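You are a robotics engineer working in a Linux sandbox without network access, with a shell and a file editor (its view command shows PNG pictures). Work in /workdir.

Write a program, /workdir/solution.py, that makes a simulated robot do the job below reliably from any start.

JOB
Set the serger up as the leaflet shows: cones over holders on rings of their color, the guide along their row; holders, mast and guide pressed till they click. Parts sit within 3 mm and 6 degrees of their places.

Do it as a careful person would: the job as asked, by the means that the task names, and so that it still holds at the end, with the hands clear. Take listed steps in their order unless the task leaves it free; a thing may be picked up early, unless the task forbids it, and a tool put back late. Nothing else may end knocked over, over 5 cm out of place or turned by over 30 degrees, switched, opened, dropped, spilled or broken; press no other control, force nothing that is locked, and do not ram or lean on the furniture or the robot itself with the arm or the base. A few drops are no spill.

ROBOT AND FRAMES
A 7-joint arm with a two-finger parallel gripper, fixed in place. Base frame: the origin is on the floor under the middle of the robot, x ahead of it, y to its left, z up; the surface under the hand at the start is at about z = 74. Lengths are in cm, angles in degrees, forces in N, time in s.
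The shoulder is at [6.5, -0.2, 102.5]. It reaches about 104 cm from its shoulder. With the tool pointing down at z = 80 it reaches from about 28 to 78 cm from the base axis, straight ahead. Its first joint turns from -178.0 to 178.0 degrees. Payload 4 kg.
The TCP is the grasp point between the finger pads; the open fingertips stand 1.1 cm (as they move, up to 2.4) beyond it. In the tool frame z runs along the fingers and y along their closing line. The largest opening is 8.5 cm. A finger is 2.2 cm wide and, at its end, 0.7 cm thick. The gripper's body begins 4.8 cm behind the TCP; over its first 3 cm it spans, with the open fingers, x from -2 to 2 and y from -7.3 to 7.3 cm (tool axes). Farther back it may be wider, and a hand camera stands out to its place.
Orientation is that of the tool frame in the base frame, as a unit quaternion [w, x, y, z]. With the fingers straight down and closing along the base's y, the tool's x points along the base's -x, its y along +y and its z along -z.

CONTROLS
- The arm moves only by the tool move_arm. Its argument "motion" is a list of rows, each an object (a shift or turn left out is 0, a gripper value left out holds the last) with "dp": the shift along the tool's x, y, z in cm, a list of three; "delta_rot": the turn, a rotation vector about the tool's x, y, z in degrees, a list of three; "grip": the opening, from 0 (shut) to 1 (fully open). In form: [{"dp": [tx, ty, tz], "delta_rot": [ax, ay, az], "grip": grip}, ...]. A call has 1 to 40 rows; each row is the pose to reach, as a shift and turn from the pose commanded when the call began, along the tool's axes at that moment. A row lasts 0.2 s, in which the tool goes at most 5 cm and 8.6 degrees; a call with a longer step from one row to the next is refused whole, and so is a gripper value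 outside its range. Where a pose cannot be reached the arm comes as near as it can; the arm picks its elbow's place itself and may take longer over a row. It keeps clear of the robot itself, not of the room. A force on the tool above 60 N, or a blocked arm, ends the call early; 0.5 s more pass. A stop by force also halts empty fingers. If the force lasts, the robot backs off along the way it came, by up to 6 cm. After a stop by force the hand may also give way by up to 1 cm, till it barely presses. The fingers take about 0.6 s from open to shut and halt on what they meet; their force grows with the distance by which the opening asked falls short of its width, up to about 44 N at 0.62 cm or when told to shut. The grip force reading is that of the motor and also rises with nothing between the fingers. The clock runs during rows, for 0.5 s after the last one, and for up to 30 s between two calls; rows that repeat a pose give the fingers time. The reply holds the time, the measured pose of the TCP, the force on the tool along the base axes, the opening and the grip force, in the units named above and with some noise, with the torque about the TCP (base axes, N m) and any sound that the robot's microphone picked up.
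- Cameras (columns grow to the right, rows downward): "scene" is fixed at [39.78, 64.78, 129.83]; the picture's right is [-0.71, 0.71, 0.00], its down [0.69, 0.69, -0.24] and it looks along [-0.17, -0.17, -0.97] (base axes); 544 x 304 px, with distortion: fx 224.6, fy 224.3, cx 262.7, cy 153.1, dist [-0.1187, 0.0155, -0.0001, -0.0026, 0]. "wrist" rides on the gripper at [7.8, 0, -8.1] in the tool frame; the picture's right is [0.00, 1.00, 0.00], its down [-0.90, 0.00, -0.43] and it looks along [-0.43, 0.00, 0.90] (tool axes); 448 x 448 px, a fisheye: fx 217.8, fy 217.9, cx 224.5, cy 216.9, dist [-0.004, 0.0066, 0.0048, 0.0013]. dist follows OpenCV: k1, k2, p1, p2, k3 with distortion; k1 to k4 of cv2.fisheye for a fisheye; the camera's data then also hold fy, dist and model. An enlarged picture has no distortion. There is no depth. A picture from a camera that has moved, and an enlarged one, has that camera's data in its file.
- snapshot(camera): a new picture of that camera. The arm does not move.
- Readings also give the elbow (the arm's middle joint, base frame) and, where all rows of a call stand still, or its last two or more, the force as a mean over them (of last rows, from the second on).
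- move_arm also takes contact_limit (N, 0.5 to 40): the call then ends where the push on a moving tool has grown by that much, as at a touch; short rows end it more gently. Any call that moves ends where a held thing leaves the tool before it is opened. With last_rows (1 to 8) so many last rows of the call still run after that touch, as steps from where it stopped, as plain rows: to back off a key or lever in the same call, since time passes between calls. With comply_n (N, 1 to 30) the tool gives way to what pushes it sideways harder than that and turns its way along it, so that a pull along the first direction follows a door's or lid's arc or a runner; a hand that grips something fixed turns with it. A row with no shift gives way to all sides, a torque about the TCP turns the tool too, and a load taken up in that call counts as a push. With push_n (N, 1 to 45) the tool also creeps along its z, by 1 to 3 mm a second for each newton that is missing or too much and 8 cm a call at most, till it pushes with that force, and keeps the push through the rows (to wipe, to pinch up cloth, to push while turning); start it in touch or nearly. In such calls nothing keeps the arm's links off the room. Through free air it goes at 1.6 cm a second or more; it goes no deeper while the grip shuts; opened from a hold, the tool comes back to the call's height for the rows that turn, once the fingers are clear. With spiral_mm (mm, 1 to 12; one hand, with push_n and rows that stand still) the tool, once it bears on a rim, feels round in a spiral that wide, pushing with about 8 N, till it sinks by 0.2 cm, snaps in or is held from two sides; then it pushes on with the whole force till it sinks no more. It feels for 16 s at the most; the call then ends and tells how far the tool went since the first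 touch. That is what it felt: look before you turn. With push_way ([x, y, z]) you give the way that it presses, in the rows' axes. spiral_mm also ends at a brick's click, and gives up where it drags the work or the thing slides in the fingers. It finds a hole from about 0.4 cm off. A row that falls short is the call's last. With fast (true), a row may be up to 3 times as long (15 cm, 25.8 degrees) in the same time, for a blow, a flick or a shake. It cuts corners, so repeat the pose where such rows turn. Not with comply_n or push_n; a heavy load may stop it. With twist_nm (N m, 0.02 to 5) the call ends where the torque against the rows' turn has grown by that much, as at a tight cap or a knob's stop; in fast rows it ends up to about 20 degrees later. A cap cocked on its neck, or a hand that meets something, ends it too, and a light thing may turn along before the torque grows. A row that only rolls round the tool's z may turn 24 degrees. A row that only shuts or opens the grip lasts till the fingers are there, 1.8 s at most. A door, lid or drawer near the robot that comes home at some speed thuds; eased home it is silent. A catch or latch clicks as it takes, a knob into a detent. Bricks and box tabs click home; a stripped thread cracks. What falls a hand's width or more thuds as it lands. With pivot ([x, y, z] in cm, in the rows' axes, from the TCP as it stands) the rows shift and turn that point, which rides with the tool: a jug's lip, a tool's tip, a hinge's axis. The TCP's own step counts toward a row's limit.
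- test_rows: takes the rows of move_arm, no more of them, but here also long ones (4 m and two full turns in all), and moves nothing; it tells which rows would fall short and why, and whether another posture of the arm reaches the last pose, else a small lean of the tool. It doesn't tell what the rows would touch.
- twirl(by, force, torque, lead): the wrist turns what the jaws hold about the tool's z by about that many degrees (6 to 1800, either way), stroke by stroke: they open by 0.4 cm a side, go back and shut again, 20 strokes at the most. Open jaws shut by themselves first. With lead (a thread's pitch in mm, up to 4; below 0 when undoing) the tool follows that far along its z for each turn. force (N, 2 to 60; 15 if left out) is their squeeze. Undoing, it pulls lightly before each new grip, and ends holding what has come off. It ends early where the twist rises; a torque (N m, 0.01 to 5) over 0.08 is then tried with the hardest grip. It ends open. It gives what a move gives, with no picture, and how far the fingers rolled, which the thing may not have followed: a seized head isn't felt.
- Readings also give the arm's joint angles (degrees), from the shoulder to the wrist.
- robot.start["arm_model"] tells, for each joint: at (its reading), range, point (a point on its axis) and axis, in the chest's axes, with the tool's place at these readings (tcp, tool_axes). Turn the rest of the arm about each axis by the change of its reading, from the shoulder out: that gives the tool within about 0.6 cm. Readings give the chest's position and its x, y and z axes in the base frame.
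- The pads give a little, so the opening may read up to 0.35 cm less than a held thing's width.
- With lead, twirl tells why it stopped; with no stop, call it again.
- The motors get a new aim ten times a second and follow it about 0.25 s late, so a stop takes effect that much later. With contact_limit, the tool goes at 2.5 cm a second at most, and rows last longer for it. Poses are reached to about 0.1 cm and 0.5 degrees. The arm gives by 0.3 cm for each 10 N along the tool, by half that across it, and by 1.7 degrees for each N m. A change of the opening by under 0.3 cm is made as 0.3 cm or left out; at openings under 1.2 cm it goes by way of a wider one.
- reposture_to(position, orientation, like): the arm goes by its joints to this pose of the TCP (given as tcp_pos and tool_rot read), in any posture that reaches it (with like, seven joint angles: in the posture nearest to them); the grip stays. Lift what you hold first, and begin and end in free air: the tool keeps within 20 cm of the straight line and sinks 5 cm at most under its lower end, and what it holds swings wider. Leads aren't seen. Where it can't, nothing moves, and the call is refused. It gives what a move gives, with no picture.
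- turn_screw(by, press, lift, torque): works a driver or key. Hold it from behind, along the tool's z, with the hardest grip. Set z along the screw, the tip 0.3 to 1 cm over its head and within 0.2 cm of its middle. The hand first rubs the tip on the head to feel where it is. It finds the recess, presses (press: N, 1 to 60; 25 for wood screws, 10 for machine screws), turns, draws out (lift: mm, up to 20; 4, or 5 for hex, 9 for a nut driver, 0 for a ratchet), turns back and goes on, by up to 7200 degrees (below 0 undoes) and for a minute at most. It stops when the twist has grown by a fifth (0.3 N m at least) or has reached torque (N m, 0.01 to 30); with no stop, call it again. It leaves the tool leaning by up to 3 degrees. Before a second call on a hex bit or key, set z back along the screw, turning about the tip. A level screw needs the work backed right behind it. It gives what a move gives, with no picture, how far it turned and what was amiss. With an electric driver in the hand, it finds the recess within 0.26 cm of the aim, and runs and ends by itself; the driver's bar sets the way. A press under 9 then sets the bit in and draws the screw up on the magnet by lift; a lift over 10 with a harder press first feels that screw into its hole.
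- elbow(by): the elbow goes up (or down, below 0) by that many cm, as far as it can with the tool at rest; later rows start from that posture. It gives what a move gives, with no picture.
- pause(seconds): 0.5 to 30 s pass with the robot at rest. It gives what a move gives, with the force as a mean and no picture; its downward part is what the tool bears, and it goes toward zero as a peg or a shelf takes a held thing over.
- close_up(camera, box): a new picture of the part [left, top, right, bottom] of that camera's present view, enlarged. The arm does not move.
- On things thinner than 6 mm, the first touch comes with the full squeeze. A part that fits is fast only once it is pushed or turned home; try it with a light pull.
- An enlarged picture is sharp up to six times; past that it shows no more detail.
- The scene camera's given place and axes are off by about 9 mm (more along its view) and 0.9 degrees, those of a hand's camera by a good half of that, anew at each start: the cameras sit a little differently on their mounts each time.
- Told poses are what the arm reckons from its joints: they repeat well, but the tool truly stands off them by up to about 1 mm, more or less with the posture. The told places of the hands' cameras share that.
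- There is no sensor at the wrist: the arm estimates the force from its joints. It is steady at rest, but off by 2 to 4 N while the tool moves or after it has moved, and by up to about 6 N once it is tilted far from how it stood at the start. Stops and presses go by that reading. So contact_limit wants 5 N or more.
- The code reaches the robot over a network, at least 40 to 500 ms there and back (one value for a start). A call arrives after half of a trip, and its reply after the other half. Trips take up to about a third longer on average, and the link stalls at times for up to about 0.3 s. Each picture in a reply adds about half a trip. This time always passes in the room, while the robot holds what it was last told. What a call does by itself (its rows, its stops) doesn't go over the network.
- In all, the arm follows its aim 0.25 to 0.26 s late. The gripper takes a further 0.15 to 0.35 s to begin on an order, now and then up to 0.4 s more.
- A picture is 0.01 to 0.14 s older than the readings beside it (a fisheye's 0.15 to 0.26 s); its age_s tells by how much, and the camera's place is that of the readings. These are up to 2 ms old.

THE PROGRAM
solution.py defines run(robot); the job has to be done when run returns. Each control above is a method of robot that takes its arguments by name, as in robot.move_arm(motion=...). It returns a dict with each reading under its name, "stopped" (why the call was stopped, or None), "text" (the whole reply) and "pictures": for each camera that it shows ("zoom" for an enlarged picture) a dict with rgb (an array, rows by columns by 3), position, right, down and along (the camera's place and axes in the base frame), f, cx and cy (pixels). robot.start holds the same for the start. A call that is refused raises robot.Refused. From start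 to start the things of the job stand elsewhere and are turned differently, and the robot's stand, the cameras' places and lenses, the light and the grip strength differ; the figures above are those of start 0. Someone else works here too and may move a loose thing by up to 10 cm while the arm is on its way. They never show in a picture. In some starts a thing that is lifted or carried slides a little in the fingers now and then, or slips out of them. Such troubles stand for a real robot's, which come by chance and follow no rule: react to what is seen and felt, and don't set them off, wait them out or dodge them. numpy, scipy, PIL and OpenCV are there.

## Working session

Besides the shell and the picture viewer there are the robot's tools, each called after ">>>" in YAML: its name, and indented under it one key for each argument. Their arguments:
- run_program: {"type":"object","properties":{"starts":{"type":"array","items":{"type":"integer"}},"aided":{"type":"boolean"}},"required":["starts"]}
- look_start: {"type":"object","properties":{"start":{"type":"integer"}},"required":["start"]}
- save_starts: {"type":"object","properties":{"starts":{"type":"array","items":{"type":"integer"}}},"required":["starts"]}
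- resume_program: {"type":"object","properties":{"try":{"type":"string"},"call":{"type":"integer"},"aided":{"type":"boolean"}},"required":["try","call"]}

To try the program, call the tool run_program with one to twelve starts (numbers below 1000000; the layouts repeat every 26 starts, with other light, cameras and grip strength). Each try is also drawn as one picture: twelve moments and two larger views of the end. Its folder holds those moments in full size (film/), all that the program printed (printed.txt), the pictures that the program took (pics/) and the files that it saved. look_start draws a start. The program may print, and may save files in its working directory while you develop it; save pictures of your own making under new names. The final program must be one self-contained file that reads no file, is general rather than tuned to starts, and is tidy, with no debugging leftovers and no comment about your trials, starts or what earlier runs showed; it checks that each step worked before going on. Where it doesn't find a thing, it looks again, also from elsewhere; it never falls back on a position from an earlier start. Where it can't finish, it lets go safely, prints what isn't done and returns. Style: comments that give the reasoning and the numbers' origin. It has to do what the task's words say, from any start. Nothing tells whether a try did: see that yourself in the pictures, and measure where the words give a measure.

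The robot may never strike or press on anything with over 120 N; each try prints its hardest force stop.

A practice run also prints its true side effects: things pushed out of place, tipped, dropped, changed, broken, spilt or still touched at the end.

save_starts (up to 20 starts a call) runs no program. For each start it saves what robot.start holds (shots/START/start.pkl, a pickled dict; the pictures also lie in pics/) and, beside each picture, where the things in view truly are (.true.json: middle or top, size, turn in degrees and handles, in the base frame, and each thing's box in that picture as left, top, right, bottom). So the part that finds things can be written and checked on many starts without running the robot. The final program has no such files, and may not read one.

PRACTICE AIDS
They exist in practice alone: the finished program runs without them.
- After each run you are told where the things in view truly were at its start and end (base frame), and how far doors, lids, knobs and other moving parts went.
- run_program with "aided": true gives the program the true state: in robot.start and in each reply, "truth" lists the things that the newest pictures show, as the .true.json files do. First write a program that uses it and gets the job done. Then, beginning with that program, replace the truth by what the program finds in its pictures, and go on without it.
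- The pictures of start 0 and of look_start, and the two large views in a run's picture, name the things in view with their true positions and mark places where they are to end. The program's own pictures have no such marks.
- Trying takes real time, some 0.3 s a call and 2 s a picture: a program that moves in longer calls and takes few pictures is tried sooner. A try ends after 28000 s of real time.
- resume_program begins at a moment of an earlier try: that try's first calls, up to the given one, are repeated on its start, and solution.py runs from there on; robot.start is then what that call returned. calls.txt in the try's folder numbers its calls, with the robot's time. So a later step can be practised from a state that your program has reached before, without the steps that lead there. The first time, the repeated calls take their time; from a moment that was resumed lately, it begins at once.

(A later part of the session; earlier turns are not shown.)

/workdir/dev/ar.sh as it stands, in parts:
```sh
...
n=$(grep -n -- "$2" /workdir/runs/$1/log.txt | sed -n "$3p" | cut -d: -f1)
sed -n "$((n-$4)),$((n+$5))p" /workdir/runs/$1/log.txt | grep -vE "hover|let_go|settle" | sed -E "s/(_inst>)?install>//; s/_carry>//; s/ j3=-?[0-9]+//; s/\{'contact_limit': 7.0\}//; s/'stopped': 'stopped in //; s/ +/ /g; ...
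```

```bash
cd /workdir && sed -n 470,590p runs/028_start60/log.txt | grep -v "settle\|hover" | sed -E "s/install>//; s/ j3=-?[0-9]+//; s/ +/ /g; s/, /,/g" | cut -c1-210
```

```text
 #322 pic 128 seat>_c>check>inspect>look
 fit mast 0.78 at [ 0.02 -4.69 3.69] tilt 0.3 moved [-0.03 -0.02 0.09] [ 0.3 -0.1 0. ] truth off [ 0.08 -0.05 0.09] tilt 0
 miss mast [ 0. -0.04 0.09] 0.3
 #325 pic 129 search>scan>overview>look
 #326 512s pick>grip p[26.66,-41.34,111.11] a[-63.4,15.2,-0.1] F[-1.0,0.4,-0.6] w3.72 f0 
 #327 516s pick p[30.93,-50.19,85.32] a[-128.6,-0.2,-0.2] F[-0.1,0.2,-1.9] w3.72 f0 
 #328 pic 130 pick>overview>look
 #329 pic 131 pick>inspect_loose>inspect>look
 fit guide 0.76 at [ 1.31 -34.71 0. ] tilt 0.0 moved [-0.02 -0.16 0. ] [0. 0. 0.4] truth off [ 0.02 -0.17 0. ] tilt 0
 #330 519s pick>feel p[30.96,-50.31,80.36] a[-128.6,0.2,-0.1] F[-1.5,0.1,-0.1] w3.72 f0 {'contact_limit': 7.0} 
 #331 pic 132 pick>overview>look
 #332 pic 133 pick>inspect_loose>inspect>look
 fit guide 0.84 at [ 1.32 -34.69 0. ] tilt 0.0 moved [0.03 0.01 0. ] [0. 0. 0.1] truth off [ 0.04 -0.16 0. ] tilt 0
 #333 521s pick>feel p[31.11,-50.38,77.76] a[-128.0,0.2,-0.1] F[-0.7,-1.2,-0.5] w3.72 f0 {'contact_limit': 7.0} 
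 #338 526s pick>grip p[31.01,-50.38,77.82] a[-128.0,0.3,-0.2] F[-1.0,-1.0,-1.1] w2.2 f44 
 #339 528s pick>go p[30.94,-50.34,83.85] a[-128.0,-0.1,-0.1] F[-2.3,0.2,-1.1] w2.2 f44 
 #340 pic 134 pick>measure_hold>look
 #341 pic 135 pick>measure_hold>look
 fit guide 0.71 at [ 1.35 -34.67 6.03] tilt 0.4 moved [ 0. -0.11 0. ] [-0. 0. 0.4] truth off [ 0.07 -0.18 0.03] tilt 0
 fit guide 0.74 at [ 1.35 -34.66 6.02] tilt 0.6 moved [-0.01 -0.11 0.01] [-0.1 -0.3 0.4] truth off [ 0.07 -0.17 0.02] tilt 0
 fit guide 0.74 at [ 1.35 -34.65 6.01] tilt 0.7 moved [-0.02 -0.1 0.02] [-0.1 -0.3 0.5] truth off [ 0.08 -0.16 0.01] tilt 0
 #342 534s seat>carry_over p[47.62,-41.15,107.0] a[-41.0,0.2,-0.3] F[-1.8,0.3,-1.2] w2.2 f43 
 #343 538s seat>carry_over p[51.57,-28.41,109.31] a[44.8,0.2,-0.1] F[0.8,1.2,-1.0] w2.2 f44 
 #344 pic 136 seat>carry_over>measure_hold>look
 #345 pic 137 seat>carry_over>measure_hold>look
 fit guide 0.58 at [ 0.17 -4.71 31.49] tilt 0.1 moved [-0.01 0.07 -0. ] [-0. 0. 0.] truth off [ 0.09 0.09 -0.01] tilt 0
 fit guide 0.63 at [ 0.17 -4.72 31.48] tilt 0.2 moved [-0.02 0.07 0.01] [ 0. -0.1 5. ] truth off [ 0.09 0.09 -0.02] tilt 0
 fit guide 0.63 at [ 0.17 -4.72 31.47] tilt 0.2 moved [-0.03 0.07 0.01] [-0. -0. 5.1] truth off [ 0.08 0.08 -0.03] tilt 0
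 #346 pic 138 seat>measure_seat>look
 fit mast tip 0.77 at [-0.02 -4.65 26.1 ] tilt 0.0 moved [0.02 0.05 0. ] [ 0. 0. -0.] 
 #347 540s seat>enter>go p[51.5,-28.26,106.52] a[45.3,0.2,-0.1] F[0.0,0.1,-0.2] w2.2 f44 
 #348 542s seat>enter>feel p[51.49,-28.22,104.98] a[45.3,0.2,-0.1] F[-0.5,0.4,-0.3] w2.2 f44 {'contact_limit': 7.0} 
 #349 pic 139 seat>enter>measure_hold>look
 #350 pic 140 seat>enter>measure_hold>look
 fit guide 0.57 at [-0.03 -4.64 27.16] tilt 0.1 moved [-0.01 -0.01 -0. ] [ 0. 0. -0.] truth off [ 0. 0.08 -0.04] tilt 0
 fit guide 0.61 at [-0.03 -4.64 27.16] tilt 0.2 moved [-0.01 -0.01 -0. ] [ 0. -0.1 5.1] truth off [ 0. 0.08 -0.04] tilt 0
 fit guide 0.60 at [-0.03 -4.64 27.16] tilt 0.1 moved [-0.01 -0. -0. ] [-0.1 -0. 5.2] truth off [ 0.01 0.08 -0.04] tilt 0
 #351 545s seat>lower>feel p[51.5,-28.18,104.17] a[45.3,0.2,-0.1] F[-0.8,1.0,6.0] w2.2 f44 {'contact_limit': 7.0} 
 #352 547s seat>press>push p[51.49,-28.19,104.14] a[45.4,0.8,-0.6] F[-2.3,1.4,17.7] w2.2 f43 {'push_n': 18} 
 #353 549s seat>press>push p[51.47,-28.2,104.0] a[45.4,0.8,-1.1] F[-5.0,3.1,28.5] w2.2 f44 {'push_n': 30} 
 #354 551s seat>press>push p[51.46,-28.19,103.85] a[45.4,0.7,-1.2] F[-5.6,3.6,39.8] w2.2 f44 {'push_n': 40} {'heard': 'snap'}
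 #355 553s seat>press>push p[51.48,-28.21,103.84] a[45.4,0.6,-0.4] F[-1.6,1.4,1.9] w2.16 f43 {'push_n': 2} 
 #356 555s seat>let_go>grip p[51.47,-28.2,103.84] a[45.4,0.5,-0.5] F[1.0,0.3,-1.4] w3.48 f0 
 #357 557s seat>let_go>go p[51.52,-28.23,112.71] a[45.4,0.5,-0.5] F[-0.7,0.0,-2.2] w3.48 f0 
 #358 pic 141 seat>_c>check>inspect>look
 fit guide 0.85 at [-0.08 -4.63 26.28] tilt 0.8 moved [-0.02 0.06 0.18] [-0.8 -0. -5.7] truth off [ 0.08 0.15 -0.02] tilt 0
 miss guide [-0.06 0.02 0.18] 5.7
 miss guide [-0.06 0.02 0.18] 5.7
>>> guide: it does not sit true
 #359 558s free_the_hand>let_go>grip p[51.52,-28.25,112.68] a[45.4,0.5,-0.5] F[-1.0,-0.2,-2.0] w4.76 f0 
 #360 559s free_the_hand>let_go>go p[51.51,-28.26,112.98] a[45.4,0.5,-0.5] F[-0.7,0.2,-1.9] w4.76 f0 
 #363 pic 142 search>scan>overview>look
 #364 567s pick>grip p[42.97,-22.96,111.06] a[-31.5,14.8,-0.0] F[-2.1,0.2,0.4] w3.8 f0 
 #365 571s pick p[51.34,-28.17,111.69] a[38.9,-0.6,-0.4] F[0.4,0.5,1.0] w3.8 f0 
 #366 pic 143 pick>overview>look
 #367 pic 144 pick>inspect_loose>inspect>look
 fit guide 0.82 at [-0.1 -4.59 26.28] tilt 0.8 moved [0.01 0.04 0. ] [ 0. 0. -0.] truth off [ 0.09 0.19 -0.02] tilt 0
 #368 574s pick>feel p[51.42,-28.02,106.67] a[39.3,-0.3,-0.8] F[-0.9,0.8,1.1] w3.8 f0 {'contact_limit': 7.0} 
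 #369 pic 145 pick>overview>look
 #370 pic 146 pick>inspect_loose>inspect>look
 fit guide 0.73 at [-0.13 -4.74 26.28] tilt 0.8 moved [-0.12 -0.09 0. ] [ 0. 0. -1.] truth off [-0.03 0.1 -0.02] tilt 0
 #371 576s pick>feel p[51.22,-28.18,103.97] a[37.9,-0.9,-0.6] F[-1.0,0.9,0.1] w3.8 f0 {'contact_limit': 7.0} 
 #376 581s pick>grip p[51.3,-28.26,104.04] a[37.9,-0.8,-0.9] F[-0.7,-0.9,-0.7] w2.2 f44 
 #377 583s pick>go p[51.27,-28.1,110.05] a[37.9,-0.9,-0.6] F[-1.9,-0.8,-1.0] w2.2 f44 {'heard': 'pop'}
 #378 pic 147 pick>measure_hold>look
 #379 pic 148 pick>measure_hold>look
 fit guide 0.64 at [-0.26 -4.53 32.21] tilt 0.8 moved [0.13 0. 0.07] [ 0. 0. -0.4] truth off [0.02 0.14 0.01] tilt 1
 fit guide 0.66 at [-0.25 -4.55 32.15] tilt 0.7 moved [0.11 0.02 0.14] [-0.3 1. -0.5] truth off [-0. 0.11 -0.05] tilt 1
 fit guide 0.66 at [-0.24 -4.55 32.16] tilt 0.9 moved [0.11 0.02 0.13] [-0.5 1. -0.7] truth off [ 0. 0.11 -0.04] tilt 1
 #380 585s seat>carry_over p[51.34,-28.5,109.35] a[44.3,-0.2,-0.3] F[-1.1,-0.6,-1.2] w2.2 f44 
 #381 pic 149 seat>carry_over>measure_hold>look
 #382 pic 150 seat>carry_over>measure_hold>look
 fit guide 0.63 at [ 0.07 -4.74 31.51] tilt 0.0 moved [-0.02 0.03 0. ] [-0. -0. 0.] truth off [-0. 0.14 0.01] tilt 1
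 fit guide 0.65 at [ 0.08 -4.76 31.46] tilt 1.0 moved [-0.04 0.05 0.06] [-0.3 0.9 -0. ] truth off [-0.03 0.11 -0.04] tilt 1
 fit guide 0.65 at [ 0.08 -4.76 31.46] tilt 1.0 moved [-0.04 0.05 0.06] [-0.3 0.9 -0.1] truth off [-0.03 0.11 -0.05] tilt 1
 #383 pic 151 seat>measure_seat>look
 fit mast tip 0.77 at [-0.04 -4.68 26.1 ] tilt 0.0 moved [-0.02 0.04 0. ] [ 0. 0. -0.] 
 #384 587s seat>enter>go p[51.31,-28.39,106.43] a[44.2,-0.2,-0.3] F[-1.8,0.2,-0.8] w2.2 f44 
 #385 589s seat>enter>feel p[51.3,-28.36,104.9] a[44.2,-0.2,-0.3] F[-1.5,-0.4,-0.2] w2.2 f43 {'contact_limit': 7.0} 
 #386 pic 152 seat>enter>measure_hold>look
 #387 pic 153 seat>enter>measure_hold>look
 fit guide 0.58 at [-0.06 -4.67 27.06] tilt 0.0 moved [0. 0. 0.01] [-0. 0. -0.2] truth off [ 0.06 0.08 -0.04] tilt 1
 fit guide 0.62 at [-0.05 -4.67 27.02] tilt 0.9 moved [0. 0.01 0.05] [-0. 0.9 -0.3] truth off [ 0.05 0.06 -0.08] tilt 1
 fit guide 0.60 at [-0.02 -4.66 27.02] tilt 1.4 moved [0.01 0.04 0.04] [-0.9 1. -0.9] truth off [ 0.06 0.05 -0.08] tilt 1
 #388 592s seat>lower>feel p[51.29,-28.34,104.18] a[44.2,-0.3,-0.1] F[-1.9,0.1,1.1] w2.2 f44 {'contact_limit': 7.0} {'stopped': 'stopped in row 5: TOUCH'}
 #389 594s seat>press>push p[51.32,-28.35,104.15] a[44.3,-0.0,-0.7] F[-2.9,1.0,16.6] w2.2 f43 {'push_n': 18} 
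 #390 596s seat>press>push p[51.35,-28.33,104.09] a[44.3,-0.0,-1.2] F[-6.6,2.5,29.2] w2.2 f44 {'push_n': 30} 
 #391 598s seat>press>push p[51.32,-28.32,103.86] a[44.3,0.1,-1.3] F[-7.5,3.5,40.0] w2.2 f44 {'push_n': 40} {'heard': 'snap'}
 #392 600s seat>press>push p[51.33,-28.34,103.85] a[44.2,-0.0,-0.6] F[-1.9,1.9,2.6] w2.2 f44 {'push_n': 2} 
 #393 602s seat>let_go>grip p[51.29,-28.46,103.76] a[44.3,-0.1,-0.6] F[-0.7,-0.1,0.5] w3.48 f0 
 #394 604s seat>let_go>go p[51.29,-28.48,112.74] a[44.3,-0.0,-0.6] F[0.0,-1.3,0.0] w3.48 f0 
 #395 pic 154 seat>_c>check>inspect>look
 fit guide 0.87 at [-0.09 -4.63 26.28] tilt 0.6 moved [0.01 0.07 0.18] [-0.6 -0. 0.4] truth off [ 0.07 0.15 -0.02] tilt 0
 miss guide [-0.05 0.06 0.18] 0.6
 #399 pic 155 search>scan>overview>look
 #400 615s pick>grip p[22.06,-49.89,111.06] a[-72.1,14.8,-0.2] F[-1.4,0.8,0.0] w1.89 f0 
 #401 620s pick p[21.53,-59.07,93.73] a[168.1,-11.3,-0.1] F[-0.2,0.1,-1.0] w1.89 f0 
 #402 622s pick p[21.16,-62.05,88.04] a[128.5,-20.2,0.4] F[-0.9,1.0,-2.0] w1.89 f0 
 #403 pic 156 pick>overview>look
 #404 pic 157 pick>inspect_loose>inspect>look
 fit trim catcher 0.86 at [ 3.25 -45.25 0. ] tilt 0.0 moved [-0.15 0.08 0. ] [0. 0. 0.1] truth off [-0.09 0.03 0. ] tilt 0
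 #405 625s pick>feel p[21.04,-62.0,83.05] a[128.4,-19.9,-0.2] F[0.2,-0.9,0.6] w1.89 f0 {'contact_limit': 7.0} 
 #406 pic 158 pick>overview>look
 #407 pic 159 pick>inspect_loose>inspect>look
 fit trim catcher 0.84 at [ 3.29 -45.27 0. ] tilt 0.0 moved [ 0.01 -0.05 0. ] [0. 0. 0.9] truth off [-0.08 -0.02 0. ] tilt 0
 #408 628s pick>feel p[20.97,-62.13,79.13] a[129.4,-20.1,0.2] F[-2.2,0.2,-0.1] w1.89 f0 {'contact_limit': 7.0} 
```

```bash
cd /workdir && grep -h "miss " runs/028_*/log.txt | sed -E "s/[][]//g" | awk '{k=$2; n[k]++; d=sqrt($3*$3+$4*$4+$5*$5); if(d>m[k])m[k]=d; if($6>a[k])a[k]=$6; s[k]=s[k]" "$6} END{for(k in n)print k,n[k],m[k],a[k], (n[k]<20? s[k]:"")}'
```

```text
guide 14 0.276043 5.7  0.1 0.1 0.4 0.3 0.5 0.5 0.2 0.3 5.7 5.7 0.6 0.5 0.4 0.4
trim 12 0.19 0.09  -0.03 0.04 -0.02 0.02 -0. 0.03 -0.04 -0.03 -0.02 -0.03 0.09 -0.03
mast 12 0.172047 0.7  0.1 0.7 0.4 0.1 0.2 0.6 0.3 0.4 0.3 0.3 0.3 0.2
cone 48 0.302655 0.5 
holder 48 0.203224 0.6 
```

```bash
cd /workdir && cat dev/p1_base.py dev/p2_arm.py
```

```text
"""Sets a serger up in the order of its leaflet: holders, cones, mast, guide, trim catcher.

Everything is found with the wrist camera. The four coloured rings give the serger's pose
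and also calibrate the camera's mount. Each part is found by fitting its outline, measured
again in the fingers, put in its place, and checked there.

Units are cm, degrees and N; poses are 4 x 4 matrices. Sizes of the serger, its parts and
the hand were measured by triangulation, unless a comment names another source.
"""
from contextlib import suppress
from dataclasses import dataclass, field
from itertools import combinations, islice, product
from operator import itemgetter

import cv2
import numpy as np
from scipy.ndimage import maximum_filter1d, minimum_filter1d
from scipy.optimize import least_squares
from scipy.spatial.distance import cdist
from scipy.spatial.transform import Rotation


class Setback(Exception):
    """A step did not work out; it may be tried again."""


class Lost(Exception):
    """There is no point in trying again."""


# ---------------------------------------------------------------- poses

def shift(x=0.0, y=0.0, z=0.0):
    pose = np.eye(4)
    pose[:3, 3] = x, y, z
    return pose


def turn(x=0.0, y=0.0, z=0.0):
    """The pose of a rotation vector."""
    pose = np.eye(4)
    pose[:3, :3] = cv2.Rodrigues(np.radians([x, y, z]))[0]
    return pose


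inv = np.linalg.inv
norm = np.linalg.norm


def carry(pose, points):
    """Points of a pose's own frame, as seen from outside it."""
    return np.asarray(points, float) @ pose[:3, :3].T + pose[:3, 3]


def wrap(angle, period=360.0):
    return (angle + period / 2) % period - period / 2


def bearing(vector):
    return np.degrees(np.arctan2(vector[1], vector[0]))


def tilt_of(pose):
    return np.degrees(np.arccos(np.clip(pose[2, 2], -1, 1)))


def fallen(pose):
    return tilt_of(pose) > 20


def gap(a, b):
    """Distance and angle between two poses."""
    cosine = (np.trace(a[:3, :3].T @ b[:3, :3]) - 1) / 2
    return norm(a[:3, 3] - b[:3, 3]), np.degrees(np.arccos(np.clip(cosine, -1, 1)))


FINGERS_DOWN = turn(x=180)


def hand_pose(point, heading, lean=0.0, roll=0.0):
    """The camera's side of the hand faces `heading`; the fingertips swing that way by `lean`."""
    return shift(*point) @ turn(z=heading) @ turn(y=-lean) @ turn(x=roll) @ FINGERS_DOWN


def hand_angles(pose):
    rotation = Rotation.from_matrix((pose @ FINGERS_DOWN)[:3, :3])
    heading, pitch, roll = rotation.as_euler('ZYX', degrees=True)
    return heading, -pitch, roll


# ---------------------------------------------------------------- shapes

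def lathe(*profile):
    """Corner points of a round piece, from (height, radius) pairs."""
    angles = np.radians(np.arange(0, 360, 10))
    return np.vstack([np.c_[r * np.cos(angles), r * np.sin(angles), np.full(36, z)]
                      for z, r in profile])


def slab(length, width, low, high, rounding=0.0):
    """Corner points of a box with rounded upright edges."""
    disc = lathe((low, rounding), (high, rounding))[::3]
    return np.unique(np.vstack([disc + [x * (length / 2 - rounding), y * (width / 2 - rounding), 0]
                                for x, y in product((-1, 1), repeat=2)]), axis=0)


def box_corners(box):
    return list(product(*box.reshape(3, 2)))


def chain(start, end, count):
    """A row of balls (x, y, z, radius); the planner sees all that moves as such balls."""
    return np.linspace(start, end, count)


def carry_balls(pose, balls):
    return np.c_[carry(pose, balls[:, :3]), balls[:, 3]]


def distances(balls, others):
    """From each ball to the nearest of the others."""
    return (cdist(balls[:, :3], others[:, :3]) - others[:, 3]).min(axis=1) - balls[:, 3]


TABLE = 74.0                 # from the task's description

# The serger's frame: origin on the table under the middle of the ring row, x from the yellow
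# ring to the blue one, y away from the machine's body.
COLOURS = ('yellow', 'red', 'green', 'blue')
RING_X = (-11.4, -3.8, 3.8, 11.4)
RING_RADII = (2.59, 3.63)
PLATE = 3.2
PLATE_GREY = (0.93, 0.98, 1.09)      # its slightly blue colour under white light
RING_Z = 3.25
PIN_TOP = 8.2
SOCKET = (0.0, -4.7, 6.2)    # its mouth
TRAY = (-8.0, -26.7, 1.0)    # the middle of its floor
MAST_FOOT = 2.6              # the rod under the collar, which goes into the socket or the block
MAST_SHOULDER = 22.5         # top of the sleeve, on which the guide comes to rest
MAST_LENGTH = 24.4
BLOCK_HEIGHT = 3.4

# Boxes (x, x, y, y, z, z) in the serger's frame.
SERGER_BOXES = np.array([
    (-12.5, 12.5, -20.5, -9.0, 14.0, 24.6),      # head
    (0.0, 12.7, -21.7, -7.8, 9.0, 24.6),         # column
    (-10.2, 11.2, -22.7, -20.0, 18.3, 21.9),     # tension dials
    (12.5, 15.2, -19.5, -10.5, 8.0, 20.0),       # hand wheel
    (-4.7, 13.2, -23.6, -5.9, 0.0, 9.6),         # bed
    (-13.2, -4.5, -21.0, -8.3, 0.0, 9.4),        # free arm
    (-13.9, 13.9, -23.6, -5.9, 0.0, 3.2),        # foot
    (-15.2, 15.2, -6.0, 4.1, 0.0, PLATE),        # ring plate
    (-13.3, -2.5, -29.8, -23.6, 0.0, 2.2),       # tray
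])


# ---------------------------------------------------------------- the arm

FULL_OPENING = 8.5
GAPE = 1.6                   # how much wider than a part the fingers are when they come for it
WRIST_TO_TCP = 30.95         # this and the links' lengths: from robot.start['arm_model']
UPPER_ARM, FOREARM = 42.1, 31.4
SHOULDER = np.array([6.0, 0.0, 102.5])
# The wrist camera on the tool, as the task describes it (columns: right, down, along, place).
CAMERA = np.array([[0, -0.903, -0.43, 7.7], [1, 0, 0, 0], [0, -0.43, 0.903, -8.1], [0, 0, 0, 1]])


def fingertip(opening):
    """How far the tips stand beyond the TCP: they swing on links of 5.7 cm, from 1.1 to 2.4."""
    return np.sqrt(5.715 ** 2 - (opening / 2 - 0.49) ** 2) - 3.27


def finger_balls(opening):
    """The fingers with their linkage."""
    y, tip = opening / 2, fingertip(opening)
    quarter = np.vstack([
        chain((0.6, y + 0.5, tip - 0.5, 0.6), (0.6, y + 0.7, tip - 3.6, 0.8), 5),
        chain((0.7, y + 1.0, tip - 4.6, 1.1), (0.9, 1.4, -8.0, 1.2), 4),
        chain((0.5, y + 2.4, tip - 5.0, 1.0), (0.5, 5.4 + opening / 9, -6.5 - opening / 4, 1.1), 4),
    ])
    return np.vstack([quarter * (a, b, 1, 1) for a, b in product((-1, 1), repeat=2)])


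HAND_BALLS = np.vstack([
    chain((0, -1.5, -7.2, 2.5), (0, 1.5, -7.2, 2.5), 2),             # palm
    chain((0, 0, -11.5, 4.1), (0, 0, -WRIST_TO_TCP, 4.9), 8),        # wrist
    chain((4.5, 0, -12.0, 1.2), (8.3, 0, -9.7, 2.3), 3),             # camera on its bracket
    chain((6.5, -3.6, -15.0, 2.4), (6.5, 3.6, -15.0, 2.4), 4),       # sensor bar above it
    chain((-4.2, -1.3, -9.2, 1.8), (-4.2, 1.3, -9.2, 1.8), 2),       # box on the hand's back
    chain((-4.2, -1.3, -11.2, 1.8), (-4.2, 1.3, -11.2, 1.8), 2),
])


def wrist_and_elbow(pose):
    """Where these joints are with the elbow up; None if the arm is too short or too folded."""
    wrist = carry(pose, (0, 0, -WRIST_TO_TCP))
    line = wrist - SHOULDER
    span, level = norm(line), norm(line[:2])
    if not 30 < span < UPPER_ARM + FOREARM - 1.0 or level < 20:
        return None
    slope = np.arctan2(line[2], level) + np.arccos(
        (span ** 2 + UPPER_ARM ** 2 - FOREARM ** 2) / (2 * span * UPPER_ARM))
    return wrist, SHOULDER + UPPER_ARM * np.r_[line[:2] / level * np.cos(slope), np.sin(slope)]


def reachable(pose):
    """Joints 6 and 7 end at 117 and 175 degrees; the margins leave room for the elbow's drift."""
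    joints = wrist_and_elbow(pose)
    if joints is None:
        return False
    forearm = (joints[0] - joints[1]) / FOREARM
    hinge = np.cross(forearm, pose[:3, 2])
    bend = np.degrees(np.arctan2(norm(hinge), forearm @ pose[:3, 2]))
    return 15 < bend < 108 and -pose[:3, 1] @ hinge > np.cos(np.radians(150)) * norm(hinge)


def azimuth(pose):
    return bearing(pose[:3, 3] - SHOULDER)


def between(start, end, step=4.0, swing=7.0):
    """Poses from start (left out) to end. They circle the shoulder, and the heading is counted
    from straight outward, so the last joint never has to pass its end."""
    def polar(pose):
        heading, lean, roll = hand_angles(pose)
        return np.array([norm(pose[:2, 3] - SHOULDER[:2]), azimuth(pose), pose[2, 3],
                         wrap(heading - azimuth(pose)), lean, roll])

    a, b = polar(start), polar(end)
    d = b - a
    length = norm([d[0], np.radians(d[1]) * max(a[0], b[0]), d[2]])
    angle = norm([d[1] + d[3], d[4]]) + abs(d[5])
    count = max(1, int(np.ceil(max(length / step, angle / swing))))
    poses = []
    for radius, around, z, heading, lean, roll in np.linspace(a, b, count + 1)[1:]:
        x, y = SHOULDER[:2] + radius * turn(z=around)[:2, 0]
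        poses.append(hand_pose((x, y, z), around + heading, lean, roll))
    return poses


class Arm:
    """Moves by absolute poses and keeps the latest readings."""

    def __init__(self, robot):
        self.robot = robot
        self.clicked = False
        self.held_width = None       # the opening at which a part was gripped
        self.read(robot.start)

    def read(self, reply):
        self.reply = reply
        self.pose = shift(*reply['tcp_pos'])
        self.pose[:3, :3] = Rotation.from_quat(np.roll(reply['tool_rot'], -1)).as_matrix()
        self.opening = reply['grip_width']
        self.force = np.array(reply.get('mean force', reply['ft_force']))
        self.clicked |= any(word in str(reply.get('heard')) for word in ('snap', 'click'))

    def send(self, poses, grip=None, **options):
        rows = []
        for pose in poses:
            step = inv(self.pose) @ pose
            rotation = Rotation.from_matrix(step[:3, :3]).as_rotvec(degrees=True)
            rows.append({'dp': step[:3, 3].tolist(), 'delta_rot': rotation.tolist()})
        if grip is not None:
            rows[0]['grip'] = float(np.clip(grip / FULL_OPENING, 0, 1))
        self.read(self.robot.move_arm(motion=rows, **options))

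    def check_hold(self):
        if self.held_width is None:
            return
        if 'left the tool' in (self.reply['stopped'] or '') or self.opening < 0.4 * self.held_width:
            self.held_width = None
            raise Setback('it slipped out of the fingers')

    def follow(self, poses):
        """Through free air. 20 rows a call keep each call's turn well under half a circle."""
        poses = poses + poses[-1:]           # the arm lags: one more row lets it settle
        for first in range(0, len(poses), 20):
            part = poses[first:first + 20]
            self.send(part)
            self.check_hold()
            distance, angle = gap(self.pose, part[-1])
            if distance > 1.0 or angle > 3.0:
                raise Setback(f"the arm stopped short ({self.reply['stopped'] or 'out of reach'})")

    def go(self, pose, step=4.0):
        self.follow(between(self.pose, pose, step))

    def settle(self, pose, point=(0, 0, 0)):
        """Trims the sideways error that a move has left at a point of the tool. The joints stick
        and then overshoot, so each trim is a part of the error only."""
        for _ in range(4):
            error = (carry(pose, point) - carry(self.pose, point))[:2]
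            if norm(error) < 0.04:
                break
            self.follow([shift(*0.6 * error) @ self.pose])

    def feel(self, pose, limit=7.0, step=0.5):
        """Goes toward the pose until it touches something; returns the way that is left."""
        poses = between(self.pose, pose, step, swing=3.0)
        for first in range(0, len(poses), 40):
            self.send(poses[first:first + 40], contact_limit=limit)
            self.check_hold()
            if self.reply['stopped']:
                break
        return gap(self.pose, pose)[0]

    def grip(self, opening):
        self.held_width = None
        self.send([self.pose] * 2, grip=opening)

    def unwind(self, pose):
        """Goes by the joints into the posture that the planner assumes: elbow up, links in a plane."""
        x, y, z, w = Rotation.from_matrix(pose[:3, :3]).as_quat().tolist()
        like = [azimuth(pose), 10, 0, 80, 0, 70, wrap(hand_angles(pose)[0] - azimuth(pose))]
        with suppress(self.robot.Refused):   # then nothing has moved, and the old posture has to do
            self.read(self.robot.reposture_to(position=pose[:3, 3].tolist(), orientation=[w, x, y, z],
                                              like=[float(angle) for angle in like]))
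```

```bash
cd /workdir && cat dev/p3_view.py dev/p4_parts.py dev/p5_fit.py
```

```text
# ---------------------------------------------------------------- pictures

def lookup(image, pixels):
    """The image's values at an array of pixels (rows by columns by 2); 0 outside it."""
    pixels = np.clip(pixels, -10, 2000).astype(np.float32)
    return cv2.remap(image, pixels[..., 0], pixels[..., 1], cv2.INTER_LINEAR)


def paint(image, pixels, value):
    corners = cv2.convexHull(np.int32(np.clip(pixels, -4000, 4000) * 4))
    cv2.fillConvexPoly(image, corners, value, shift=2)


class View:
    """A picture of the wrist camera, fisheye or enlarged, with the camera's true pose."""

    def __init__(self, picture, mount):
        self.rgb = cv2.GaussianBlur(np.asarray(picture['rgb'], np.float32), (0, 0), 0.8)
        self.focal = np.array([picture['f'], picture.get('fy', picture['f'])])
        self.centre = np.array([picture['cx'], picture['cy']])
        self.fisheye = picture['dist'] if picture.get('model') == 'fisheye' else None
        self.told = np.eye(4)
        self.told[:3] = np.transpose([picture[key] for key in ('right', 'down', 'along', 'position')])
        self.clear = np.ones(self.rgb.shape[:2], np.float32)     # 0 where something is in the way
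        self.remount(mount)

    def remount(self, mount):
        self.pose = self.told @ mount
        self.eye = self.pose[:3, 3]

    def project(self, points):
        local = (np.asarray(points) - self.eye) @ self.pose[:3, :3]
        if self.fisheye is None:
            scale = 1 / np.maximum(local[..., 2:], 0.1)
        else:
            off = np.maximum(norm(local[..., :2], axis=-1, keepdims=True), 1e-9)
            angle = np.arctan2(off, local[..., 2:])
            scale = angle * np.polyval([*self.fisheye[::-1], 1], angle ** 2) / off
        return local[..., :2] * scale * self.focal + self.centre

    def cover(self, points):
        paint(self.clear, self.project(points), 0)


def level_grid(middle, half, cell, z):
    """Points of a level square; looking them up in a picture gives a map seen from above."""
    ticks = np.arange(-half, half + cell / 2, cell)
    x, y = np.meshgrid(middle[0] + ticks, middle[1] + ticks)
    return np.dstack([x, y, np.full_like(x, z)])


def band(inner, outer, cell):
    """A kernel that averages over a ring."""
    ticks = np.arange(-int(outer / cell), int(outer / cell) + 1) * cell
    radius = np.hypot(*np.meshgrid(ticks, ticks))
    kernel = ((radius >= inner) & (radius <= outer)).astype(np.float32)
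    return kernel / kernel.sum()


# ---------------------------------------------------------------- the rings

# Each ring's colour against grey, as weights on red, green and blue.
RING_TINTS = np.float32([(0.5, 0.5, -1), (1, -1, 0), (-1, 1, 0), (-0.5, -0.5, 1)])


def spot_rings(view):
    """The serger's rough pose, or None: where all four rings stand out, in a row and in order."""
    cell = 0.4
    grid = level_grid(view.eye, 50, cell, TABLE + PLATE)
    tints = np.log(lookup(view.rgb, view.project(grid)) + 10) @ RING_TINTS.T
    ring = cv2.filter2D(tints, -1, band(2.7, 3.5, cell))
    inside = cv2.filter2D(tints, -1, band(0.0, 2.2, cell))
    contrast = ring - np.maximum(inside, 0)
    best, pose = 0.15, None                  # a ring gives 0.35 or more, wood grain next to 0
    for yaw in range(0, 360, 2):
        along = turn(z=yaw)[:2, 0] / cell
        rows = [cv2.warpAffine(contrast[..., k], np.c_[np.eye(2), -x * along], grid.shape[:2])
                for k, x in enumerate(RING_X)]
        score = np.prod(np.maximum(rows, 0), axis=0) ** 0.25 * (np.min(rows, axis=0) > 0.1)
        if score.max() > best:
            x, y, _ = grid.reshape(-1, 3)[score.argmax()]
            best, pose = score.max(), shift(x, y, TABLE) @ turn(z=yaw)
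    return pose


def ring_edges(view, serger, search):
    """The rings' edges within `search` cm of where they are expected: for each its point in the
    serger's frame, the pixel where it was seen, and the edge's normal in cm per pixel."""
    offsets = np.linspace(-search, search, 41)
    spokes = lathe((0, 1))
    found = []
    for (x, tint), (radius, sign) in product(zip(RING_X, RING_TINTS), zip(RING_RADII, (1, -1))):
        def pixels(radii, directions=spokes):
            return view.project(carry(serger, radii * directions + (x, 0, RING_Z)))

        lines = pixels((radius + offsets)[:, None], spokes[:, None])
        profile = sign * lookup(view.rgb @ tint, lines)
        slope = np.gradient(profile, axis=1)
        peak = np.maximum(slope - slope.max(axis=1, keepdims=True) / 2, 1e-9)
        seen = pixels(radius + (peak @ offsets / peak.sum(axis=1))[:, None])
        tangent = pixels(radius, np.roll(spokes, 1, 0)) - pixels(radius, np.roll(spokes, -1, 0))
        normal = tangent[:, ::-1] * (1, -1)
        normal *= 2 * search / np.sum(normal * (lines[:, -1] - lines[:, 0]), axis=1, keepdims=True)
        good = (lookup(view.clear, lines).min(axis=1) > 0.99) & (np.ptp(profile, axis=1) > 12)
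        good &= peak.sum(axis=1) > 2
        found.append(np.c_[radius * spokes + (x, 0, RING_Z), seen, normal][good])
    return np.vstack(found)


def fit_rings(views, serger, mount, searches, free_mount):
    """Refines the serger's pose, and with `free_mount` the camera's mount as well.
    Also returns how many edge points agree to half a millimetre."""
    # The mount is off by about 0.5 cm and 0.5 degrees (task); the table's height is known.
    spread = np.array([5, 5, 10] + [0.5] * 6 * free_mount)

    def unpack(x):
        x = np.r_[x * spread, np.zeros(6)]
        return serger @ shift(*x[:2]) @ turn(z=x[2]), mount @ shift(*x[3:6]) @ turn(*x[6:9])

    def misfit(x):
        new_serger, new_mount = unpack(x)
        rows = []
        for view, edge in zip(views, edges):
            view.remount(new_mount)
            miss = view.project(carry(new_serger, edge[:, :3])) - edge[:, 3:5]
            rows.append(np.sum(miss * edge[:, 5:], axis=1))
        return np.concatenate(rows + [0.05 * x])

    for search in searches:
        edges = [ring_edges(view, serger, search) for view in views]
        result = least_squares(misfit, np.zeros(len(spread)), loss='soft_l1', f_scale=0.05)
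        agreeing = np.sum(abs(misfit(result.x)[:-len(spread)]) < 0.05)
        serger, mount = unpack(result.x)
    return serger, mount, agreeing


# ---------------------------------------------------------------- the parts

@dataclass(eq=False)
class Kind:
    """A sort of part. Its frame has the origin in the middle of its foot, and z up."""
    name: str
    pieces: list                 # convex pieces; a flat one stands for a rim or a hole
    balls: np.ndarray = None     # its bulk, for the planner
    period: int = 0              # the turn after which it looks the same; 0 if it is round
    width: float = 0.0           # between the fingers
    holds: list = field(default_factory=list)        # (point between the pads, heading, cost)
    depth: float = 0.0           # how far the fingertips reach past that point
    entry: float = 0.0           # its height over its seat where it meets pin, socket or tray
    landmark: 'Kind' = None      # what marks its seat, in the frame of the seated part
    clicks: bool = False
    falls: tuple = ()            # the turns that lay it on a side
    steep: tuple = ()            # the angles to its axis at which it can then be gripped
    rights_from: float = 0.0     # a tilt from which it safely tips back onto its foot

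    def corners(self, pose):
        return carry(pose, np.vstack(self.pieces))

    def middle(self, pose):
        return (self.corners(pose).min(axis=0) + self.corners(pose).max(axis=0)) / 2

    def length(self, pose):
        return np.ptp(self.corners(pose)[:, :2], axis=0).max()

    def stances(self, fall=None):
        """Its poses on a level top, upright or after a fall, turned in steps that move its ends
        by about a centimetre."""
        pose, period = (np.eye(4), self.period or 1) if fall is None else (fall, 360)
        pose = shift(*-self.middle(pose)[:2], -self.corners(pose)[:, 2].min()) @ pose
        step = min(10, int(110 / self.length(pose)))
        return [turn(z=yaw) @ pose for yaw in range(0, period, step)]


def all_round(z, cost=0):
    return [((0, 0, z), heading, cost) for heading in range(0, 360, 15)]


RING = Kind('ring', [lathe((RING_Z - PLATE, RING_RADII[1])), lathe((0.06, RING_RADII[0]))])
# Held by its neck: if the fingers slide in a hard press, they come to rest on the ribs.
HOLDER = Kind(
    'holder',
    [lathe((0, 2.45), (0.18, 2.45), (1.9, 1.7)), lathe((2.25, 1.2), (3.75, 1.2)),
     lathe((4, 1.14)), lathe((4.01, 0.33))],
    np.vstack([np.c_[lathe((0.9, 1.5))[::6], np.full(6, 1.1)], [(0, 0, 3, 1.5)]]),
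    width=2.35, holds=all_round(3.45), depth=0.7, entry=PIN_TOP - PLATE, landmark=RING, clicks=True,
    falls=(turn(y=113),), steep=(60, 80, 95), rights_from=38)
CONE = Kind(
    'cone',
    [lathe((0, 3.07), (1.55, 2.87)), lathe((1.55, 3.16), (9.9, 2.02)), lathe((9.9, 2.02)),
     lathe((9.92, 1.2), (11.06, 1.0)), lathe((11.06, 0.73))],
    np.vstack([np.c_[lathe((1, 2))[::6], np.full(6, 1.3)], chain((0, 0, 3, 3), (0, 0, 9, 2.4), 4)]),
    width=4.9, holds=all_round(7.0), depth=0.5, entry=PIN_TOP - PLATE, landmark=RING,
    falls=(turn(y=96),), steep=(45, 60, 72, 95), rights_from=14)
MAST = Kind(
    'mast',
    [lathe((0, 0.4), (2.9, 0.4)), lathe((2.9, 0.76), (4.3, 0.76)),
     lathe((4.3, 0.39), (18.65, 0.39)), lathe((18.65, 0.74), (MAST_SHOULDER, 0.74)),
     lathe((MAST_SHOULDER, 0.35), (24.25, 0.35)), lathe((MAST_LENGTH, 0.27))],
    chain((0, 0, 0.6, 0.9), (0, 0, 23.8, 0.9), 18),
    width=1.55, holds=all_round(20.5) + all_round(12.5, 100), depth=1.8, entry=MAST_FOOT,
    clicks=True, falls=(turn(y=90), turn(y=79)), steep=(45, 60, 85),
    landmark=Kind('socket', [lathe((MAST_FOOT, 1.06)), lathe((MAST_FOOT + 0.01, 0.44))]))
# Held by its hub, best across the bar, which then takes the fingertips' push.
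GUIDE = Kind(
    'guide',
    [slab(25, 1.38, 0.1, 1.0), lathe((0, 1.09), (2.1, 1.09)), lathe((2.4, 0.99))],
    np.vstack([chain((-12, 0, 0.9, 1.1), (12, 0, 0.9, 1.1), 17), [(0, 0, 1.3, 1.5)]]),
    period=180, width=2.15, depth=0.65, entry=MAST_LENGTH - MAST_SHOULDER, clicks=True,
    falls=(turn(x=90),), steep=(45, 60, 85),
    holds=[(point, heading, abs(heading % 180 - 90)) for point, heading, _ in all_round(2.0)],
    landmark=Kind('mast tip', [piece - (0, 0, MAST_SHOULDER) for piece in MAST.pieces[3:]]))
# Pinched by one wall, so that the thin box isn't squeezed; a long wall keeps it nearer level.
CATCHER = Kind(
    'trim catcher',
    [np.vstack([slab(9.5, 4.7, 0, 0, 0.5), slab(9.95, 5.16, 5, 5, 0.5)]),
     slab(9.95, 5.16, 5, 5, 0.5), slab(9.42, 4.64, 5.01, 5.01, 0.35)],
    np.array(list(product((-3.9, -1.3, 1.3, 3.9), (-1.5, 1.5), (1.2, 3.8), (1.5,)))),
    period=180, width=0.25, depth=1.8, entry=1.2, falls=(turn(x=88), turn(y=88)), steep=(45,),
    holds=[((0, y, 4.3), heading, 0) for y, heading in product((-2.43, 2.43), (0, 180))]
    + [((x, 0, 4.3), heading, 100) for x, heading in product((-4.82, 4.82), (90, 270))],
    landmark=Kind('tray', [slab(10.8, 6.04, -0.3, 1.15, 0.65), slab(10.3, 5.5, 1.16, 1.16, 0.4)]))
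# The mast's block and the leaflet (an A3 card that leans back) stay where they are.
BLOCK = Kind(
    'mast block', [slab(8, 8, 0, BLOCK_HEIGHT), slab(8, 8, BLOCK_HEIGHT, BLOCK_HEIGHT)],
    np.array(list(product(*[(-3.1, -1, 1, 3.1)] * 2, (2.4,), (1.4,)))), period=90)
LEAFLET = Kind(
    'leaflet', [np.array([(x, y, 1.96 * y) for x, y in product((-21, 21), (0, 4))])],
    np.vstack([chain((x, 1.2, 0.5, 1.5), (x, 14, 25.5, 1.5), 12) for x in np.linspace(-20, 20, 17)]),
    period=360)


@dataclass(eq=False)
class Part:
    kind: Kind
    paint: str
    pose: np.ndarray = None      # None while it isn't known
    seat: np.ndarray = None
    seated: bool = False
    home: np.ndarray = None      # where it was first found
    last_seen: np.ndarray = None
    tried: list = field(default_factory=list)        # the hand's poses in earlier attempts

    def __str__(self):
        return f'{self.paint} {self.kind.name}' if self.kind is CONE else self.kind.name

    def update(self, pose):
        """Notes its new pose; with None, that it has left the old one."""
        self.pose = pose
        if pose is not None:
            self.last_seen = np.r_[self.kind.middle(pose)[:2], TABLE]
            self.home = pose if self.home is None else self.home


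# ---------------------------------------------------------------- finding parts in pictures

def hulls(view, kind, pose):
    """The corners of each piece's outline in the part's frame, the farthest piece first."""
    eye = carry(inv(pose), view.eye)
    pieces = [piece for piece in kind.pieces if np.ptp(piece[:, 2]) or piece[0, 2] < eye[2]]
    pieces.sort(key=lambda piece: -abs(piece[:, 2].mean() - eye[2]))
    return [piece[cv2.convexHull(np.float32(view.project(carry(pose, piece))), returnPoints=False)[:, 0]]
            for piece in pieces]


def silhouette(view, kind, pose):
    shape = np.zeros_like(view.clear)
    for piece in [*kind.pieces, kind.balls[:, :3]]:
        paint(shape, view.project(carry(pose, piece)), 1)
    return shape


def outline(view, kind, pose):
    """Points on the part's visible edges, in its frame, and the edges' normals in the picture."""
    free = view.clear.copy()
    points, normals = [], []
    for corners in hulls(view, kind, pose)[::-1]:
        corners = np.vstack([corners, corners[:1]])
        pixels = view.project(carry(pose, corners))
        sides = np.diff(pixels, axis=0)
        lengths = norm(sides, axis=1) + 1e-9
        run = np.r_[0, np.cumsum(lengths)]
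        stops = np.linspace(0, run[-1], int(np.clip(run[-1] / 8, 24, 120)), endpoint=False)
        side = np.searchsorted(run, stops, side='right') - 1
        along = np.transpose([np.interp(stops, run, column) for column in corners.T])
        seen = lookup(free, view.project(carry(pose, along))[None])[0] > 0.5
        points.append(along[seen])
        normals.append((sides[:, ::-1] * (1, -1) / lengths[:, None])[side][seen])
        paint(free, pixels, 0)
    return np.vstack(points), np.vstack(normals)


def edge_profiles(view, pixels, normals, reach):
    """For each pixel, where edges cross its normal within `reach` pixels: 0 (none) to 1 (clear)."""
    lines = pixels[:, None] + np.arange(-reach, reach + 1)[:, None] * normals[:, None]
    sideways = (normals[:, ::-1] * (1, -1))[:, None]
    colour = np.mean([lookup(view.rgb, lines + k * sideways) for k in (-3, -1.5, 0, 1.5, 3)], axis=0)
    change = np.gradient(colour, axis=1)
    crest = norm(change, axis=2) >= maximum_filter1d(norm(change, axis=2), 5, axis=1)
    slope = norm(change / (colour + 20), axis=2)
    crest &= minimum_filter1d(lookup(view.clear, lines), 5, axis=1) > 0.99
    return np.float32(crest * slope ** 2 / (slope ** 2 + 0.04 ** 2))     # grain gives about 0.015


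def edge_votes(view, kind, poses, moves):
    """For each small move of a part, the share of its outline that then lies on edges; None if
    it is out of sight. `poses` are the part's pose, and that after a hundredth of each unit move."""
    points, normals = outline(view, kind, poses[0])
    if len(points) < 20:
        return None
    pixels, *nudged = [view.project(carry(pose, points)) for pose in poses]
    offsets = moves @ np.sum(100 * (nudged - pixels) * normals, axis=2)
    blur = np.clip(0.25 * offsets.std(), 2, 10)
    reach = int(min(abs(offsets).max() + 3 * blur, 150))
    profiles = edge_profiles(view, pixels, normals, reach)
    near = np.max([np.roll(profiles, k, axis=1) * np.float32(np.exp(-0.5 * (k / blur) ** 2))
                   for k in range(-int(2.5 * blur), int(2.5 * blur) + 1)], axis=0)
    rows = np.broadcast_to(np.arange(len(points)), offsets.shape)
    weights = 1 / np.sum((normals @ normals.T) ** 8, axis=1)    # a rod's ends count as its sides do
    return lookup(near, np.dstack([offsets + reach, rows])) @ weights / weights.sum()


def fit_outline(views, kind, pose, play, frame=None):
    """Moves a part until its edges lie on the pictures'. `play` is how far it may be off along
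    and about the axes of `frame`. Returns its pose and the share of its edges that were found.

    Each round scores many random moves and draws the next ones around the best (cross-entropy
    search). Unlike a descent, this isn't caught by shadows or ribs next to the true edge."""
    frame = shift(*kind.middle(pose)) if frame is None else frame
    inner = inv(frame) @ pose

    def posed(move):
        return frame @ shift(*(move * play)[:3]) @ turn(*(move * play)[3:]) @ inner

    random = np.random.default_rng(0)
    best, spread = np.zeros(6), np.eye(6) / 4
    for _ in range(10):
        moves = random.multivariate_normal(np.zeros(6), spread, 2000)
        poses = [posed(best + step) for step in np.vstack([np.zeros(6), np.eye(6) / 100])]
        votes = [edge_votes(view, kind, poses, moves) for view in views]
        votes = [vote for vote in votes if vote is not None]
        if not votes:
            return pose, 0.0
        shares = np.mean(votes, axis=0)
        # A slight pull toward the first guess settles what the pictures leave open.
        elite = np.argsort(0.02 * abs(best + moves).sum(axis=1) - shares)[:40]
        best, spread = best + moves[elite].mean(axis=0), 1.5 * np.cov(moves[elite].T)
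    return posed(best), shares[elite[0]]


# Ranges of hue, saturation and brightness (the table's is 1), set midway between the
# values measured on the parts and on the wood around them.
PAINTS = {
    'wood': ((22, 37), (0.2, 1), (0, 9)),
    'yellow': ((39, 65), (0.45, 1), (0, 9)),
    'red': ((-15, 9), (0.45, 1), (0.5, 9)),
    'green': ((90, 165), (0.25, 1), (0, 9)),
    'blue': ((219, 250), (0.35, 1), (0, 9)),
    'teal': ((185, 219), (0.22, 1), (0, 9)),
    'brown': ((-20, 24), (0.1, 0.7), (0, 0.95)),
    'black': ((-60, 300), (0, 0.3), (0, 0.95)),
    'steel': ((-60, 300), (0, 0.3), (0, 9)),
    'white': ((-60, 300), (0, 0.2), (0.8, 9)),
}


def colour_layers(view, cast, colour):
    """The pixels of that colour, and those that suit as the surroundings of a part of that
    colour: wood fully, anything else by half."""
    hsv = cv2.cvtColor(np.float32(view.rgb / cast / 100), cv2.COLOR_RGB2HSV)
    hsv[..., 0] = wrap(hsv[..., 0] - 120) + 120

    def mask(name):
        low, high = np.transpose(PAINTS[name])
        return np.all((hsv >= low) & (hsv <= high), axis=2) * view.clear

    wood = mask('wood')
    if wood.any():
        hsv[..., 2] /= np.median(hsv[wood > 0, 2])
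    return mask(colour), (1 - mask(colour)) * (1 + wood) / 2


def match_silhouette(view, layers, kind, pose, reach):
    """Slides a part up to `reach` cm over the table, to where its silhouette has its colour and
    the border around it has the table's. Returns a score (up to 1) and the pose."""
    centre, *beside = view.project(kind.middle(pose) + [(0, 0, 0), (1, 0, 0), (0, 1, 0)])
    per_cm = np.transpose(beside - centre)
    pieces = [view.project(carry(pose, piece)) for piece in kind.pieces]
    low, size = np.vstack(pieces).min(axis=0), np.ptp(np.vstack(pieces), axis=0)
    if size.max() > 900 or abs(centre).max() > 900:
        return 0.0, pose
    border, slide = int(0.8 * norm(per_cm)) + 2, int(reach * norm(per_cm))
    low, size = np.floor(low) - border, size.astype(int) + 2 * border + 2
    windows = [cv2.warpAffine(layer, np.c_[np.eye(2), slide - low], tuple(size + 2 * slide))
               for layer in layers]
    inside = np.zeros(size[::-1], np.uint8)
    for piece in pieces:
        paint(inside, piece - low, 1)
    if windows[0].sum() < 0.25 * inside.sum():
        return 0.0, pose
    around = (cv2.distanceTransform(1 - inside, cv2.DIST_L2, 3) <= border) - inside
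    shares = [cv2.matchTemplate(window, np.float32(area / area.sum()), cv2.TM_CCORR)
              for window, area in zip(windows, (inside, around))]
    _, score, _, corner = cv2.minMaxLoc(shares[0] * shares[1] ** 2)
    return score, shift(*np.linalg.solve(per_cm, np.subtract(corner, slide))) @ pose


def sightings(view, layers, kind, stances, middle, radius):
    """Where a part may be, in one of its stances, around a spot on the table; best first."""
    def best_at(spot, reach):
        return max((match_silhouette(view, layers, kind, shift(*spot[:2], TABLE) @ stance, reach)
                    for stance in stances), key=itemgetter(0))

    cell = max(5.0, kind.length(stances[0]) / 3)
    spots = level_grid(middle, cell * round(radius / cell), cell, TABLE).reshape(-1, 3)
    rough = [best_at(spot, 0.55 * cell) for spot in spots if norm(spot[:2] - middle[:2]) < radius + cell / 2]
    tried = []
    for score, pose in sorted(rough, key=itemgetter(0), reverse=True)[:12]:
        for _ in range(3 * (score > 0.12)):      # the silhouette changes as the part is moved
            score, pose = best_at(kind.middle(pose), 0.3 * cell)
        if score > 0.22 and all(gap(pose, other)[0] > 1.5 for other in tried):
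            tried.append(pose)
            yield pose
```

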